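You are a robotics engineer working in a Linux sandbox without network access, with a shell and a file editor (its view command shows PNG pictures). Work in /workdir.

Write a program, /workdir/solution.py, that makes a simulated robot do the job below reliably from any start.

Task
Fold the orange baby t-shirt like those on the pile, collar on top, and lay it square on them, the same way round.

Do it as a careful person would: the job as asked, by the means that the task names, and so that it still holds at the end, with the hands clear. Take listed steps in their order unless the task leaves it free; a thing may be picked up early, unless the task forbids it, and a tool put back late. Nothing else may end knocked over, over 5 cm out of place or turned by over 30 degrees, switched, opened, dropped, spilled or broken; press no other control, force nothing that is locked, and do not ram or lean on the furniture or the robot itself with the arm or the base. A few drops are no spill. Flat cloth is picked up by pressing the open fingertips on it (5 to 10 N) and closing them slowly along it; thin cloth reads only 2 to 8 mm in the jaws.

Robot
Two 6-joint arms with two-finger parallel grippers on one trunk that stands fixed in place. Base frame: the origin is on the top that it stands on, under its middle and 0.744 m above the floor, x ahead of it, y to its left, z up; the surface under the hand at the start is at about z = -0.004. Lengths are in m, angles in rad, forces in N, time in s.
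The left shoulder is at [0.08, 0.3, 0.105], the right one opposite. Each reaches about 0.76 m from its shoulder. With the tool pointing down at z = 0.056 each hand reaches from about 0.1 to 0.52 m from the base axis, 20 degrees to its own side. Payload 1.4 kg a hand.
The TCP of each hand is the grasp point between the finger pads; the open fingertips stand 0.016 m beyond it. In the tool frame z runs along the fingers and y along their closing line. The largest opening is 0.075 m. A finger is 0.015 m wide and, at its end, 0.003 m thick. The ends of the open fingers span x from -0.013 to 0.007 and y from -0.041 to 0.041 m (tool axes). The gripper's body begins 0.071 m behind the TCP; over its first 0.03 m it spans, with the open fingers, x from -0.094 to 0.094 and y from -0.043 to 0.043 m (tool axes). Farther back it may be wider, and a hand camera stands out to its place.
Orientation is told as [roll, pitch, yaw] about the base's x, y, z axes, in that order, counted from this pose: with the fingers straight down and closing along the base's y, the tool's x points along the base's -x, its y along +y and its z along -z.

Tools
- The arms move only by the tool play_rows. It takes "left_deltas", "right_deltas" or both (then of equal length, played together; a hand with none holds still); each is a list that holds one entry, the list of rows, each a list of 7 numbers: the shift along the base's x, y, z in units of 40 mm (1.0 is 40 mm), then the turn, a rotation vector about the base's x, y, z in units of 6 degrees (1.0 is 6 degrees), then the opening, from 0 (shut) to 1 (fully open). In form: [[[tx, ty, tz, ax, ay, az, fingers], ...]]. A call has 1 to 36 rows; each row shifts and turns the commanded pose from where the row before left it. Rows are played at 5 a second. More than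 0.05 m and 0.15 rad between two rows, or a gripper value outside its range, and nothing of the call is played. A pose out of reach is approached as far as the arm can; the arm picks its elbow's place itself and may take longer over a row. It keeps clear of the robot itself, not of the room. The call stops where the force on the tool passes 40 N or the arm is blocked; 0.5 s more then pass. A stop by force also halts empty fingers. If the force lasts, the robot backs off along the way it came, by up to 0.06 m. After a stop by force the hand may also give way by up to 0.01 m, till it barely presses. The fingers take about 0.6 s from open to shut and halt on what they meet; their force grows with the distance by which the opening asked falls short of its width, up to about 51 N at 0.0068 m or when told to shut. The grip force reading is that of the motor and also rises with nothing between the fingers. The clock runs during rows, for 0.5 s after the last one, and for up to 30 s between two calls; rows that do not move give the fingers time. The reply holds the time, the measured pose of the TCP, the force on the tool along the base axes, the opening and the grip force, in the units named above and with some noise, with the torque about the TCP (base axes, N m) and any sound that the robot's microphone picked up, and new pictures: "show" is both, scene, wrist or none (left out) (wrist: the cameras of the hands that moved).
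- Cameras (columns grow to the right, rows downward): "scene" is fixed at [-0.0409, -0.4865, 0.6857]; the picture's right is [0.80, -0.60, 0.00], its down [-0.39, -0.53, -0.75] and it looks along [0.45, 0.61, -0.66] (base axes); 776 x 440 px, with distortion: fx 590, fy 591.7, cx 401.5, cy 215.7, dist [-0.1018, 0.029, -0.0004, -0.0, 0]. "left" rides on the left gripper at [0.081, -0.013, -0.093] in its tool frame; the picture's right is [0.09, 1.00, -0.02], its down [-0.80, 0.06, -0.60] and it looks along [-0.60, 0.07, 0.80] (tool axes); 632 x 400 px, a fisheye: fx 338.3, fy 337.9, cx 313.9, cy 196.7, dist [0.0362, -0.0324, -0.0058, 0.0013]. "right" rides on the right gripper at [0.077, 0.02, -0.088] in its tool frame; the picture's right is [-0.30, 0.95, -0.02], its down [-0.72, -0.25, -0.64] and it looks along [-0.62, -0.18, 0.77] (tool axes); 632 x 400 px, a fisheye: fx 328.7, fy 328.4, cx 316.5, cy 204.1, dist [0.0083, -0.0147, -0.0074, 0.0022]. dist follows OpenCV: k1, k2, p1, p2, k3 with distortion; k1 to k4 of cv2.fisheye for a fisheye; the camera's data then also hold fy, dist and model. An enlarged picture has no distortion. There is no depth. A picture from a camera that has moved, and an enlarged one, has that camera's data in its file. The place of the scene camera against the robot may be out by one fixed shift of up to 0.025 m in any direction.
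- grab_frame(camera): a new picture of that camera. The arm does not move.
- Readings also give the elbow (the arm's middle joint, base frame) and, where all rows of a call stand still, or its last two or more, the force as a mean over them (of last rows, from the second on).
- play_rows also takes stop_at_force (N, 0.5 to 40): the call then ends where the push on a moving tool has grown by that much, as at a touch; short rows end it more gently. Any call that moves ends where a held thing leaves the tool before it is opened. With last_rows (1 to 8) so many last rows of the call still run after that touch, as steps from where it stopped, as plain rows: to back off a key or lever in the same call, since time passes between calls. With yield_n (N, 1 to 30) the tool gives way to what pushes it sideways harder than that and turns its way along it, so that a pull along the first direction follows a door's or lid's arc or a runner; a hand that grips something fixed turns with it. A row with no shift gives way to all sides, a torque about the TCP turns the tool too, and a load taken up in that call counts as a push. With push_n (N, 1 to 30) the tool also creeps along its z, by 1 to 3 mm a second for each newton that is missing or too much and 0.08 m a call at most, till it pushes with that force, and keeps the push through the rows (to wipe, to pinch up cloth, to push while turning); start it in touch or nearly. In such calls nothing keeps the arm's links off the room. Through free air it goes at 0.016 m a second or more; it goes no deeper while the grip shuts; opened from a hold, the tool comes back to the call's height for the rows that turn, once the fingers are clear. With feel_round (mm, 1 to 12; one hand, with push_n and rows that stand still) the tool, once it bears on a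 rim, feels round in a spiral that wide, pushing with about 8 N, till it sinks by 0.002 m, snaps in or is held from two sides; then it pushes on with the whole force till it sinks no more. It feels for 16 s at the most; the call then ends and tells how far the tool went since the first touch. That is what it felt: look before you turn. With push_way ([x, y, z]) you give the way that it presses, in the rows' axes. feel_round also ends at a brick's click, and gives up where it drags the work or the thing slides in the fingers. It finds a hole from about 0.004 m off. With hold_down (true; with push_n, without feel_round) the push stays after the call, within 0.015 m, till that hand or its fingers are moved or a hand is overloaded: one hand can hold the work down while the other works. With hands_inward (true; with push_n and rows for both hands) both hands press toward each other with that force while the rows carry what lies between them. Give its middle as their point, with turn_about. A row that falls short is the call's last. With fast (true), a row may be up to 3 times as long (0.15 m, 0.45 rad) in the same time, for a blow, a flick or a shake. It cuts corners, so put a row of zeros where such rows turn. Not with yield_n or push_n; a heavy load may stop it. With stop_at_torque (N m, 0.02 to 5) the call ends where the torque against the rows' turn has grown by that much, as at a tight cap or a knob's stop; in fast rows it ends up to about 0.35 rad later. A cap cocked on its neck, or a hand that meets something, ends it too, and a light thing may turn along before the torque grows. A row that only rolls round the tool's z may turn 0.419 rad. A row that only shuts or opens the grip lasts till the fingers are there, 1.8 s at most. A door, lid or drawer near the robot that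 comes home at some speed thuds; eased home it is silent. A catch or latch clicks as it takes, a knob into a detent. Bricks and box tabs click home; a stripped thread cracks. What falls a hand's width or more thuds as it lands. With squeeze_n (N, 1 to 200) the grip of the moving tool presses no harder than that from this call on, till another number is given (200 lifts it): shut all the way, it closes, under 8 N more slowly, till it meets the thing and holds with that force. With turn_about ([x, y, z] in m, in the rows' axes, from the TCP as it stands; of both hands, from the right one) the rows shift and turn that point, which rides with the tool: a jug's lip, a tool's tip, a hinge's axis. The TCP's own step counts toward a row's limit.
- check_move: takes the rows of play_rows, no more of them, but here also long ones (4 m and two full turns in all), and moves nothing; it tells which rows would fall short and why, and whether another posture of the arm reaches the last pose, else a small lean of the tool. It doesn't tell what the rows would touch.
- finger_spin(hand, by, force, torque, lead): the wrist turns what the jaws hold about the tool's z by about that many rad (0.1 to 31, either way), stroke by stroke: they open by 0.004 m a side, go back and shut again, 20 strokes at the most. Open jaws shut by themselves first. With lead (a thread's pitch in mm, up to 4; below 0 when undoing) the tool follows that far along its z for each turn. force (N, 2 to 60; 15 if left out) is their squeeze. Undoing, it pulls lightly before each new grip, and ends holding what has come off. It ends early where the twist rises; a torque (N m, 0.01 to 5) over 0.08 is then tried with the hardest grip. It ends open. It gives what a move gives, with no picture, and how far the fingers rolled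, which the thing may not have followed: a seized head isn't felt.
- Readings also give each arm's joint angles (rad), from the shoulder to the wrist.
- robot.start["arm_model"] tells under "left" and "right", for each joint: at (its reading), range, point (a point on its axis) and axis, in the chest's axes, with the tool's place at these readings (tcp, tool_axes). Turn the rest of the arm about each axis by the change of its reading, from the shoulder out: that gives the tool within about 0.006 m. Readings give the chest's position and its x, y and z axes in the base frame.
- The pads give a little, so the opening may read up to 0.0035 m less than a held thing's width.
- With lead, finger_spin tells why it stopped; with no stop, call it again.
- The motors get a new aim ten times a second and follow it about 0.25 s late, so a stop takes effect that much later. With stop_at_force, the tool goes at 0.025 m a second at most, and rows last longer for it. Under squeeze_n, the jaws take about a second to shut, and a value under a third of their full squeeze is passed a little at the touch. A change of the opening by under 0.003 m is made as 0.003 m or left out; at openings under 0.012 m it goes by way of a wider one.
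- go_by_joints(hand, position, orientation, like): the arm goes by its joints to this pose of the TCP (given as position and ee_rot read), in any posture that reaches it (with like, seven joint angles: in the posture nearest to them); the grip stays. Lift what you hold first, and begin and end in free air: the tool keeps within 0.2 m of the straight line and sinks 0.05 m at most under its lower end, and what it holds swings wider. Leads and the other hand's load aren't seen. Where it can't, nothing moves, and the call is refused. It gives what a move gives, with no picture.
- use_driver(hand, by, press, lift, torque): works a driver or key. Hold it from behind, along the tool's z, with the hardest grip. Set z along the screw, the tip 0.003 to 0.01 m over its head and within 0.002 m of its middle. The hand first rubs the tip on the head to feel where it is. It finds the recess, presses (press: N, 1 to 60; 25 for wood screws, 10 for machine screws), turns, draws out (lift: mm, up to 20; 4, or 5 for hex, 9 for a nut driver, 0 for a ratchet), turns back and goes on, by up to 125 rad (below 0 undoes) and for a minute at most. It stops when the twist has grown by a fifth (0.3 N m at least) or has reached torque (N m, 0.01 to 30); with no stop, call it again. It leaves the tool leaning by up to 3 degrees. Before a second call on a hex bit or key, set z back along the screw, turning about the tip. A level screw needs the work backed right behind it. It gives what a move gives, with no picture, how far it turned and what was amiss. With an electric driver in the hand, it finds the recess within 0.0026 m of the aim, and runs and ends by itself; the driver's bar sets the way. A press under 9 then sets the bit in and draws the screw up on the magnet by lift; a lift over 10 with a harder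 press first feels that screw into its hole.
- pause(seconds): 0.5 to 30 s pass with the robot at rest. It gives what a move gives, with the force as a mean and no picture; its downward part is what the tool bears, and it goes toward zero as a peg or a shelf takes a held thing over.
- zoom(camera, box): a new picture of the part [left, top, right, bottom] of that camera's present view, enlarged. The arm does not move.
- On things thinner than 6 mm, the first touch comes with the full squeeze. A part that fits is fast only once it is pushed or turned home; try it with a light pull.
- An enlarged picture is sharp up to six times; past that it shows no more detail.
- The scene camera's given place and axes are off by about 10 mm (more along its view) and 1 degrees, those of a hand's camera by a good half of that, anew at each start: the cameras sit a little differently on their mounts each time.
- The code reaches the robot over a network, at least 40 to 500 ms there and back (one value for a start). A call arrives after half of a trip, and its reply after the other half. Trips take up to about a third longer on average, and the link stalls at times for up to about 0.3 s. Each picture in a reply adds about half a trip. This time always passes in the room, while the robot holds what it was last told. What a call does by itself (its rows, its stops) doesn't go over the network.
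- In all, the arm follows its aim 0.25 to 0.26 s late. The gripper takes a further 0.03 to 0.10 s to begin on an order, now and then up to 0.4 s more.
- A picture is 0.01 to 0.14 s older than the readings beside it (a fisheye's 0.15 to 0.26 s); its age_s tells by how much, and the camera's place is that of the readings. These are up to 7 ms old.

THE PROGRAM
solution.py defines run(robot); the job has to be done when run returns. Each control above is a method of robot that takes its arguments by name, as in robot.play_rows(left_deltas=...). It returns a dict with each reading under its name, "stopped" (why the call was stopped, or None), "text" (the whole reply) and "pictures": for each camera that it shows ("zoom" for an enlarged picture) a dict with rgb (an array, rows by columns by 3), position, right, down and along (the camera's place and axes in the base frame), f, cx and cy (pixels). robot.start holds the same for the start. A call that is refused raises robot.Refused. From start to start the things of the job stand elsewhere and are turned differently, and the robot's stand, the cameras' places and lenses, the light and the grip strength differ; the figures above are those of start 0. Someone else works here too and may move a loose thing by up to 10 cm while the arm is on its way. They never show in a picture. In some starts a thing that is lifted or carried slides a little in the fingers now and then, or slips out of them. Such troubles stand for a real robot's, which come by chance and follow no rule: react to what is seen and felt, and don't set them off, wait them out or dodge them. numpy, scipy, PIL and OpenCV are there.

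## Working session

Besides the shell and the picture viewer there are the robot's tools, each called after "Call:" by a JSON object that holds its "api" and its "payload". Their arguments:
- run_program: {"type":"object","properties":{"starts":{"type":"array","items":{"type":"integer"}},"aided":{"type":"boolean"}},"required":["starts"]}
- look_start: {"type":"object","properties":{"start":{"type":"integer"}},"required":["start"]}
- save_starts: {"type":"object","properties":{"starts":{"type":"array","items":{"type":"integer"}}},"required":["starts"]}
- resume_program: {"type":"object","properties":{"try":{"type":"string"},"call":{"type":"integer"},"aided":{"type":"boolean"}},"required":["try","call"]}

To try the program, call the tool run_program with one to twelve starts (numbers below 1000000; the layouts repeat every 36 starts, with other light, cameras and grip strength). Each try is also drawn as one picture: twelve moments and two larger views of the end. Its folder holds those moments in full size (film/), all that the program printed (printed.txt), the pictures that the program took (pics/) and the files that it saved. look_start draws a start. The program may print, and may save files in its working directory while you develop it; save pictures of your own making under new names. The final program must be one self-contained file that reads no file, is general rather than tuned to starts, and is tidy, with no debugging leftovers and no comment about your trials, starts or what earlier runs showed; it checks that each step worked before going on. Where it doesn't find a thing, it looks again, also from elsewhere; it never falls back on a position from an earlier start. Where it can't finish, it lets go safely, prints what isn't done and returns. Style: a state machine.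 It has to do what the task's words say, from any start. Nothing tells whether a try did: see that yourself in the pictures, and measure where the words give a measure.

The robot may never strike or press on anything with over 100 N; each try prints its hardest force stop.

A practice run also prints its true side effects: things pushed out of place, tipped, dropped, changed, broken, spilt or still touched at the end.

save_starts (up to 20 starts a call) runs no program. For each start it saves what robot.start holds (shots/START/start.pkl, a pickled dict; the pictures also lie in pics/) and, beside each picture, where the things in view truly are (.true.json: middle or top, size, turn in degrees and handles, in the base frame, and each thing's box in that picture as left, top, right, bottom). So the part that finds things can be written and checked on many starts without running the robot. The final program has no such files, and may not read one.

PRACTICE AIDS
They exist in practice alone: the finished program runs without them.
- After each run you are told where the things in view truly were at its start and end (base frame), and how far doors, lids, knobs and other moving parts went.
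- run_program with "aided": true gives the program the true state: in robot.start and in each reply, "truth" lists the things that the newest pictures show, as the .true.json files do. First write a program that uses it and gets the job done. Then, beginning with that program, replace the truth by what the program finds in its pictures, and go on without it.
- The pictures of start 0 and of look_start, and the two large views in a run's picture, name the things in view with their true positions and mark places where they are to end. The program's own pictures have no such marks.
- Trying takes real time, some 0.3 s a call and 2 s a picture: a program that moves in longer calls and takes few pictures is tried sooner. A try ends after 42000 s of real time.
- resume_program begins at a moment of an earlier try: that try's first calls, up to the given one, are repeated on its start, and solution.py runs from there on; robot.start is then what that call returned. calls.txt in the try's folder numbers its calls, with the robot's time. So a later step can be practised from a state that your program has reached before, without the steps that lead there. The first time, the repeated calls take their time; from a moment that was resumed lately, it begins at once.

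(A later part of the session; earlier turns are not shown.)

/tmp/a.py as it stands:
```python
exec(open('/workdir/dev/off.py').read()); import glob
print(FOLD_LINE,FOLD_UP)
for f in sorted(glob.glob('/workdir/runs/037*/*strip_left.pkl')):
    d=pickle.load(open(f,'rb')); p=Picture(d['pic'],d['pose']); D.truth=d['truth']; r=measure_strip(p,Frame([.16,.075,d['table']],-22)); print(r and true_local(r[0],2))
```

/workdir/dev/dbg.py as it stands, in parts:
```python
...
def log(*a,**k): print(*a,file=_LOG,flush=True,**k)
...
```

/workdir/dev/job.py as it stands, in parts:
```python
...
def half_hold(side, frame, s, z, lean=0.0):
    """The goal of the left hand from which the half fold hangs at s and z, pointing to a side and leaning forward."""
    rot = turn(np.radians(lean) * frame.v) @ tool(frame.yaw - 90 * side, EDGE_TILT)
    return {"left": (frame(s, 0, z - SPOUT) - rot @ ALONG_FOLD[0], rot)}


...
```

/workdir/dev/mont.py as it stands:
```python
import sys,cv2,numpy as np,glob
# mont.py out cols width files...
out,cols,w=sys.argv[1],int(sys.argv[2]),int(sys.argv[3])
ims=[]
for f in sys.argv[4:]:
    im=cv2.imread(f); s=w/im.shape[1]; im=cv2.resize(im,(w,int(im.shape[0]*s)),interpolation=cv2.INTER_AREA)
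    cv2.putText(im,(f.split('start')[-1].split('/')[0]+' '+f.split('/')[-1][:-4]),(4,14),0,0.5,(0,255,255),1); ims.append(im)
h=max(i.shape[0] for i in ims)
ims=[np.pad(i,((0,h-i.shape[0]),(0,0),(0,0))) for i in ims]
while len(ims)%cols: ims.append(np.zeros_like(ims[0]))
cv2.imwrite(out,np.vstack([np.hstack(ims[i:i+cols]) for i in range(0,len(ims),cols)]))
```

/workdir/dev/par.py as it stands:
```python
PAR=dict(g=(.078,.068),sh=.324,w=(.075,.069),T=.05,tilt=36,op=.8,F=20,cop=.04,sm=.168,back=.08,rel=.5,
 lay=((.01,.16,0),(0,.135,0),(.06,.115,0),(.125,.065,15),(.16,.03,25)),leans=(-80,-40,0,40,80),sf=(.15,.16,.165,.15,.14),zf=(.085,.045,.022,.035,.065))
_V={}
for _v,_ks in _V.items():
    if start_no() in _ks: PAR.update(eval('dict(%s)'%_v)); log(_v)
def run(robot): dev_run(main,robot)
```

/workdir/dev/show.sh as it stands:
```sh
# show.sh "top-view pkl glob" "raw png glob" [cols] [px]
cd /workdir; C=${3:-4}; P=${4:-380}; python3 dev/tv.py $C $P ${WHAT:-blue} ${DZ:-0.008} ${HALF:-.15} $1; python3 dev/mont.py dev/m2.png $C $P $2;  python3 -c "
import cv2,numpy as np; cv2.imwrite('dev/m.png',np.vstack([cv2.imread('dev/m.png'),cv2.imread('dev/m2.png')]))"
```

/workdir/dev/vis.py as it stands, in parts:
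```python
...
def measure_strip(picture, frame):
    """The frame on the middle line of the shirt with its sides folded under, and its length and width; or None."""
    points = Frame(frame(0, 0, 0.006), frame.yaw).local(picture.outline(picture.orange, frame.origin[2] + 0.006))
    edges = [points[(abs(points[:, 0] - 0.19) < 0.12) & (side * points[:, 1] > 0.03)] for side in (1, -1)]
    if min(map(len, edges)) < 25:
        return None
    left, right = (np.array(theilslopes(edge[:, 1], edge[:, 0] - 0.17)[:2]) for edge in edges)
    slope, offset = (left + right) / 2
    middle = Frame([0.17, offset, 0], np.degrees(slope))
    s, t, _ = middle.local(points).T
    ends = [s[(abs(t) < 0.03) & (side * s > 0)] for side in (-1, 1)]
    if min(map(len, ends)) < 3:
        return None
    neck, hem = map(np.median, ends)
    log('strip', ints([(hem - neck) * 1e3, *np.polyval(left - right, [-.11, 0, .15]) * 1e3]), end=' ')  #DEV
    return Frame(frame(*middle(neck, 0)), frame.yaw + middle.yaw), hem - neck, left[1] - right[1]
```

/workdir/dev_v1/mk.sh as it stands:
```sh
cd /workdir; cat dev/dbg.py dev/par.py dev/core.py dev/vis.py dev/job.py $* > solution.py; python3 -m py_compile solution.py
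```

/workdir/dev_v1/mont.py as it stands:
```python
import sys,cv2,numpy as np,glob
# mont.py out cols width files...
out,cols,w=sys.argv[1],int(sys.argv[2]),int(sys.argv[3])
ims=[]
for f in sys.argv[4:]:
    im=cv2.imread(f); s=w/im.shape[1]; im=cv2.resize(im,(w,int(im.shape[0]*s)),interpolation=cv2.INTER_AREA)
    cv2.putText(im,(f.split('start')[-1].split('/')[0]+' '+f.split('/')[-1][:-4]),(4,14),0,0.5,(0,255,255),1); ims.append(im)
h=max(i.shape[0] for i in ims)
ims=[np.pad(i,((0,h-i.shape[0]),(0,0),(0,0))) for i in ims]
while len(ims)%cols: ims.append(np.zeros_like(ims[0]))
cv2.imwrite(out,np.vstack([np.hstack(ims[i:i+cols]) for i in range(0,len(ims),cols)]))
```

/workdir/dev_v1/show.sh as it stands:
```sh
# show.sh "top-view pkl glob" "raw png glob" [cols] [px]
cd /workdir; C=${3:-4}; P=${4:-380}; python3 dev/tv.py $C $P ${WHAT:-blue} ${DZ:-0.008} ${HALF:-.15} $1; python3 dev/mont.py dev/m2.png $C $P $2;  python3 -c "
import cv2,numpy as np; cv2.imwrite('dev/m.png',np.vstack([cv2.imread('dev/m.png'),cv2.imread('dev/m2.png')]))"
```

```bash
cd /workdir; sed -i 's/(side \* s > 0)\]/(side * s > 0.11)]/' dev/vis.py; sed -i 's/frame(s, 0, z - SPOUT) - rot/frame(s, 0, z - SPOUT * np.cos(np.radians(lean))) - rot/' dev/job.py; sed -i 's/sf=(.*$/sf=(.147,.162,.162,.148,.138),zf=(.065,.04,.022,.03,.045))/; s/^_V=.*/_V={"back=1":(127,)}/' dev/par.py; python3 /tmp/a.py | cut -c1-24 | tr '\n' ' '; bash dev/mk.sh; cat > dev/lg.sh <<'E'
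for d in $(ls -d /workdir/runs/$1_start${2:-*} | sort -t t -k3 -n); do k=${d##*start}; echo "== $k ($((k%36)))"; grep -v '^   \.\|^  File\|^    \|^$\|Traceback' $d/log.txt | grep -v "${SKIP:-^calib\|^pile\|^shirt}" | sed 's/, /,/g; s/  */ /g' | uniq -w 60 | cut -c1-${W:-170}; done
E
```

```text
[0.80901699 0.         0 strip [328,153,152,151]  strip [336,161,160,159]  strip [327,151,146,139]  strip [335,157,155,151]  strip [325,167,159,149]  strip [335,162,157,149]  strip [329,145,145,144]  strip [334,141,143,145]  strip [332,156,149,140]  strip [332,155,148,140]  strip [331,143,142,141]  
```

Call:
{"api": "run_program", "payload": {"starts": [115,139], "aided": true}}

```text
start 115: the program ran to its end; ended at 136 s after 80 calls; force stops 0; side effects: none; picture: runs/039_start115/film.png
truly, at the start (base frame, m): orange baby t-shirt middle [0.278, -0.045, 0.002], its own corners (two of the hem, then the upper outer ends) [[0.464, -0.174, 0.001], [0.456, 0.095, 0.004], [0.184, 0.161, 0.002], [0.197, -0.257, 0.003]], the middle of its top edge [0.117, -0.051, 0.001], 100% lying open; folded blue baby t-shirt middle [0.312, 0.329, 0.049], turned 128.0 degrees; folded yellow baby t-shirt middle [0.313, 0.325, 0.029], turned 129.0 degrees; folded green baby t-shirt middle [0.314, 0.333, 0.009], turned 126.0 degrees
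truly, at the end (base frame, m): orange baby t-shirt middle [0.332, 0.336, 0.073], its own corners (two of the hem, then the upper outer ends) [[0.323, 0.27, 0.072], [0.274, 0.327, 0.075], [0.288, 0.295, 0.072], [0.274, 0.311, 0.083]], the middle of its top edge [0.264, 0.298, 0.061], 29% lying open; folded blue baby t-shirt middle [0.312, 0.329, 0.049], turned 128.0 degrees; folded yellow baby t-shirt middle [0.313, 0.325, 0.029], turned 129.0 degrees; folded green baby t-shirt middle [0.314, 0.333, 0.009], turned 126.0 degrees

start 139: the program ran to its end; ended at 144 s after 80 calls; force stops 0; side effects: none; picture: runs/039_start139/film.png
truly, at the start (base frame, m): orange baby t-shirt middle [0.284, 0.16, 0.001], its own corners (two of the hem, then the upper outer ends) [[0.471, 0.032, 0.001], [0.462, 0.301, 0.003], [0.19, 0.366, 0.002], [0.204, -0.052, 0.002]], the middle of its top edge [0.124, 0.155, 0.0], 100% lying open; folded blue baby t-shirt middle [0.289, 0.557, 0.049], turned 72.0 degrees; folded yellow baby t-shirt middle [0.284, 0.56, 0.029], turned 73.0 degrees; folded green baby t-shirt middle [0.292, 0.563, 0.009], turned 70.0 degrees
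truly, at the end (base frame, m): orange baby t-shirt middle [0.297, 0.556, 0.071], its own corners (two of the hem, then the upper outer ends) [[0.231, 0.519, 0.064], [0.258, 0.602, 0.063], [0.251, 0.56, 0.065], [0.237, 0.582, 0.063]], the middle of its top edge [0.205, 0.602, 0.054], 32% lying open; folded blue baby t-shirt middle [0.289, 0.557, 0.049], turned 72.0 degrees; folded yellow baby t-shirt middle [0.284, 0.56, 0.029], turned 73.0 degrees; folded green baby t-shirt middle [0.292, 0.563, 0.009], turned 70.0 degrees
```

```bash
cd /workdir; bash dev/lg.sh 039; bash dev/show.sh "runs/039*/*_end_left.pkl" "runs/039*/*_hover_*.png" 4 330
```

```text
== 115 (7)
again l 0.87 [-5,-1] 0 . 41 48.6 ('l',[2,2,14],1,40.9) ('r',[-6,0,3],-2,75.0)
shut l 3.6 [1,3,5] [0,4,0] F 8
again r 0.97 [-8,-2] 0 . 48 58.3 ('l',[1,2,3],0,3.6) ('r',[2,2,8],1,40.9)
shut r 2.9 [-3,-3,1] [-1,-15,-2] F 12
strip [332,154,145,134] [[330,-29],[331,4],[93,-50],[62,1],[-3,2]]
way (-1,0,0) 0.6 [[0,0,0],[0,0,0],[0,0,0],[0,0,25]]
shut l 6.7 [-5,3,-4] [-1,-1,-1] F 20
hang [[20,-60,-123],[25,6,-125],[14,-26,-112],[3,-2,-118],[-27,-7,-155]]
laid [[62,-52],[59,21],[50,-13],[49,9],[31,6]]
end [[61,-53],[58,22],[49,-12],[48,9],[32,5]] top 0.043 mid [109,-7,14] blue [0,0,0,0]
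== 139 (31)
no sight right -25 None
 chk left hand would fall short: row 8 (row 8: the arm would meet the robot's body; short by 0.023 m and 0.262 rad; no clear posture reaches the last pose from here)
again l 0.85 [-4,-2] 0 . 42 57.2 ('l',[3,4,4],1,41.1) ('r',[-9,3,1],-2,75.1)
shut l 3.7 [1,-1,0] [0,-1,0] F 6
again r 0.82 [-7,0] 2 . 49 69.5 ('l',[0,2,-2],0,3.7) ('r',[-3,-2,-6],0,41.1)
shut r 3.3 [-3,0,5] [-1,-22,-6] F 8
strip [334,157,148,137] [[332,-30],[342,2],[100,-34],[71,27],[7,15]]
way (1,-60,0) 6.0 [[0,0,-82],[0,0,-83],[0,0,-77],[0,1,-65]]
shut l 8.1 [-3,-2,-3] [0,0,0] F 20
hang [[40,-60,-115],[55,20,-125],[39,-12,-97],[17,-4,-117],[13,9,-149]]
laid [[45,-54],[46,33],[51,-10],[32,7],[-5,17]]
end [[46,-54],[46,33],[52,-9],[32,8],[-5,17]] top 0.036 mid [97,2,12] blue [0,0,0,0]
```

View /workdir/dev/m.png

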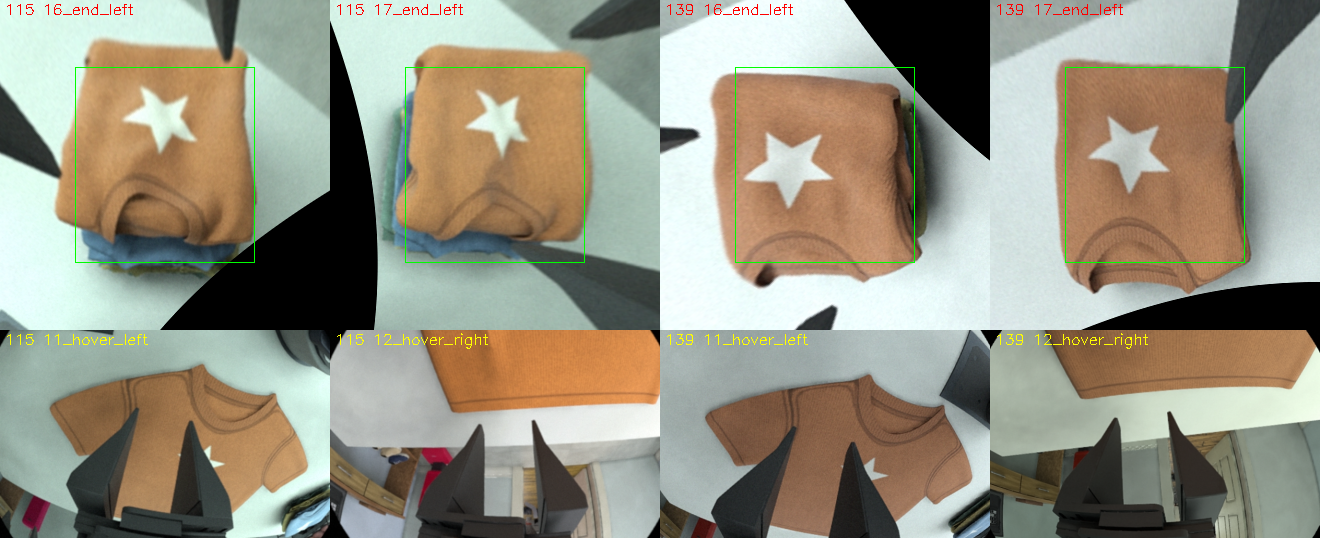

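```bash
cd /workdir && ls dev && wc -l dev/core.py dev/vis.py dev/job.py dev/par.py dev/dbg.py && cat dev/mk.sh dev/par.py dev/dbg.py
```

```text
S.npy
X.pkl
brief.sh
cal0.py
cal1.py
cal2.py
cam.py
col.pkl
core.py
dbg.py
e1.py
e10.py
e11.py
e12.py
e13.py
e14.py
e15.py
e2.py
e3.py
e4.py
e5.py
e6.py
e7.py
e8.py
e9.py
feas.py
feas2.py
feas3.py
feas4.py
fitcol.py
fitcol2.py
fits.py
fits2.py
fits3.py
job.py
keys.py
kin.py
layouts.py
lg.sh
lib.py
lib2.py
lib3.py
m.png
m1.png
m2.png
mk.sh
mock.py
mont.py
off.py
par.py
pnp.pkl
pnp.py
pr.sh
probe.py
probe2.py
seg.py
sheet.py
sheet0.png
sheet1.png
sheet2.png
show.sh
sph.py
stiff.py
t1.py
t2.py
t3.py
t4.py
tv.py
vis.py
x.py
  416 dev/core.py
  235 dev/vis.py
  199 dev/job.py
    6 dev/par.py
   79 dev/dbg.py
  935 total
cd /workdir; cat dev/dbg.py dev/par.py dev/core.py dev/vis.py dev/job.py $* > solution.py; python3 -m py_compile solution.py
PAR=dict(g=(.078,.068),sh=.324,w=(.075,.069),T=.05,tilt=36,op=.8,F=20,cop=.04,sm=.168,back=.08,rel=.5,
 lay=((.01,.16,0),(0,.135,0),(.06,.115,0),(.125,.065,15),(.16,.03,25)),leans=(-80,-40,0,40,80),sf=(.147,.162,.162,.148,.138),zf=(.065,.04,.022,.03,.045))
_V={"back=1":(127,)}
for _v,_ks in _V.items():
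    if start_no() in _ks: PAR.update(eval('dict(%s)'%_v)); log(_v)
def run(robot): dev_run(main,robot)
import os,time,pickle,numpy as np,cv2
_LOG=open('log.txt','a'); np.set_printoptions(suppress=True,linewidth=170)
def log(*a,**k): print(*a,file=_LOG,flush=True,**k)
def ints(a): return str(np.round(a).astype(int).tolist()).replace(' ','')
class D: n=0; truth=[]; calls=0
def start_no():
    try: return int(os.getcwd().split('start')[-1].split('_')[0])
    except ValueError: return int(os.environ['START'])
def logcall(b,path):
    r=b.reading; D.calls=D.k; save_state()
    if r['stopped'] or any('reach' in k for k in r): log('   !! call',r['stopped'],[(k[:5],r[k]) for k in r if 'reach' in k])
    log('   .',D.calls,r['time_s'],*[(h[0],np.round((b.tip(h)-b.aim(h)[0])*1e3).astype(int).tolist(),round(r[h+'_ft_force'][2]),round(b.width(h)*1e3,1)) for h in path],*[r[k] for k in r if 'sound' in k])
def snap(b,tag,cams=('scene',)):
    for c in cams:
        r=b.robot.grab_frame(camera=c); D.truth=(r.get('truth') or [])+D.truth; pic=r['pictures'][c]
        cv2.imwrite(f'{D.n:02d}_{tag}_{c}.png',pic['rgb'][:,:,::-1])
        pickle.dump(dict(pic=pic,truth=r.get('truth'),r={k:v for k,v in b.reading.items() if k!='pictures'}),open(f'{D.n:02d}_{tag}_{c}.pkl','wb'))
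    D.n+=1
def thing(name): return [t for t in D.truth if name in t['name']][0]
def true_shirt():
    o=thing('orange'); n=np.array(o['neck']); c=np.array(o['own_corners']); return Frame(np.r_[n[:2],o['centre'][2]-0.002],heading((c[0]+c[1])/2-n))
def true_pile():
    p=thing('blue'); return Frame(np.array(p['centre'])-0.089*unit(p['yaw']-90)+0.01*UP,p['yaw']-90)
def true_local(F,n=3):
    o=thing('orange'); return ints(F.local(o['own_corners']+[o['neck']])[:,:n]*1e3)
def keep(b,h,p):
    r=b.reading; D.truth=(r.get('truth') or [])+D.truth
    pickle.dump(dict(pic=r['pictures'][h],pose=(p.place,p.axes),table=b.table,truth=r.get('truth'),motors=b.motors(h)),open(f'{D.n:02d}_{D.tag}_{h}.pkl','wb')); cv2.imwrite(f'{D.n:02d}_{D.tag}_{h}.png',p.rgb[:,:,::-1]); D.n+=1
def diff(A,B): return ints([*B.local(A.origin)*1e3,A.yaw-B.yaw])
D.tag='v'
def _pack(o):
    if isinstance(o,dict): return {k:_pack(v) for k,v in o.items() if k not in ('pictures','robot')}
    if isinstance(o,(list,tuple)): return type(o)(_pack(v) for v in o)
    if type(o).__name__ in globals() and hasattr(o,'__dict__'): return {'__c':type(o).__name__,**_pack(o.__dict__)}
    return None if callable(o) else o
def _unpack(o):
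    if isinstance(o,dict):
        d={k:_unpack(v) for k,v in o.items()}
        if '__c' not in d: return d
        c=globals()[d.pop('__c')]; x=c.__new__(c); x.__dict__.update(d); return x
    return type(o)(_unpack(v) for v in o) if isinstance(o,(list,tuple)) else o
class Proxy:
    def __init__(s,r): s.r=r; s.start=r.start; s.Refused=r.Refused; D.k=0
    def __getattr__(s,n):
        def f(**k):
            D.k+=1; out=getattr(s.r,n)(**k); D.truth=((out.get('truth') or [])+D.truth)[:40]; return out
        return f
def save_state():
    if getattr(D,'job',None): D.states[D.k]=(_pack(D.job),D.truth[:12],_pack(D.pile0))
D.states={}
def load_state(robot,run,call):
    j,D.truth,p=pickle.load(open(f'/workdir/runs/{run}/states.pkl','rb'))[call]; D.pile0=_unpack(p); j=_unpack(j); j.rig.robot=robot; D.job=j; D.k=call; return j
def dev_run(main,robot):
    D.truth=robot.start.get('truth') or []
    try:
        try: D.pile0=D.truth and true_pile()
        except IndexError: D.pile0=None
        main(Proxy(robot))
    except Exception:
        import traceback; log('?? '+traceback.format_exc())
    pickle.dump(D.states,open('states.pkl','wb'))
def side_view(b,P,tag='side'):
    c=P(.089,0,.015); a=heading(c-b.arms['right'].foot); a=P.yaw+90+np.clip(a-P.yaw-90,-20,20)*.5
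    b.travel({'right':(c-.2*unit(a)+.10*UP,tool(a,90))},opening=1.0,settle=2)
    p=b.picture('right'); u,v=p.pixels(c[None])[0]; w=330*.14/np.linalg.norm(c-p.place)
    box=[int(np.clip(x,0,m)) for x,m in zip((u-w,v-.5*w,u+w,v+.5*w),(632,400,632,400))]
    r=b.robot.zoom(camera='right',box=box); cv2.imwrite(f'{D.n:02d}_{tag}.png',r['pictures']['zoom']['rgb'][::-1,::-1,::-1]); D.n+=1
def variant(name):
    for i in range(999):
        try: os.close(os.open(f'/tmp/variant_{name}_{i}',os.O_CREAT|os.O_EXCL)); return i
        except FileExistsError: pass
def zoom_at(b,h,c,tag,half=.14,flip=True):
    p=Picture(b.robot.grab_frame(camera=h)['pictures'][h],b.arms[h].camera(b.motors(h))); u,v=p.pixels(c[None])[0]; w=330*half/np.linalg.norm(c-p.place)
    box=[int(np.clip(x,0,m)) for x,m in zip((u-w,v-.63*w,u+w,v+.63*w),(632,400,632,400))]
    if box[2]-box[0]<20 or box[3]-box[1]<20: return
    r=b.robot.zoom(camera=h,box=box); k=-1 if flip else 1; cv2.imwrite(f'{D.n:02d}_{tag}.png',r['pictures']['zoom']['rgb'][::k,::k,::-1]); D.n+=1
def side_view(b,P,tag='side'):
    c=P(.089,0,.015); a=heading(c-b.arms['right'].foot); d=max(.2,np.linalg.norm(c-b.arms['right'].foot)-.62)
    b.travel({'right':(c-d*unit(a)+.10*UP,tool(a,70))},{'right':1.}); zoom_at(b,'right',c,tag)
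```

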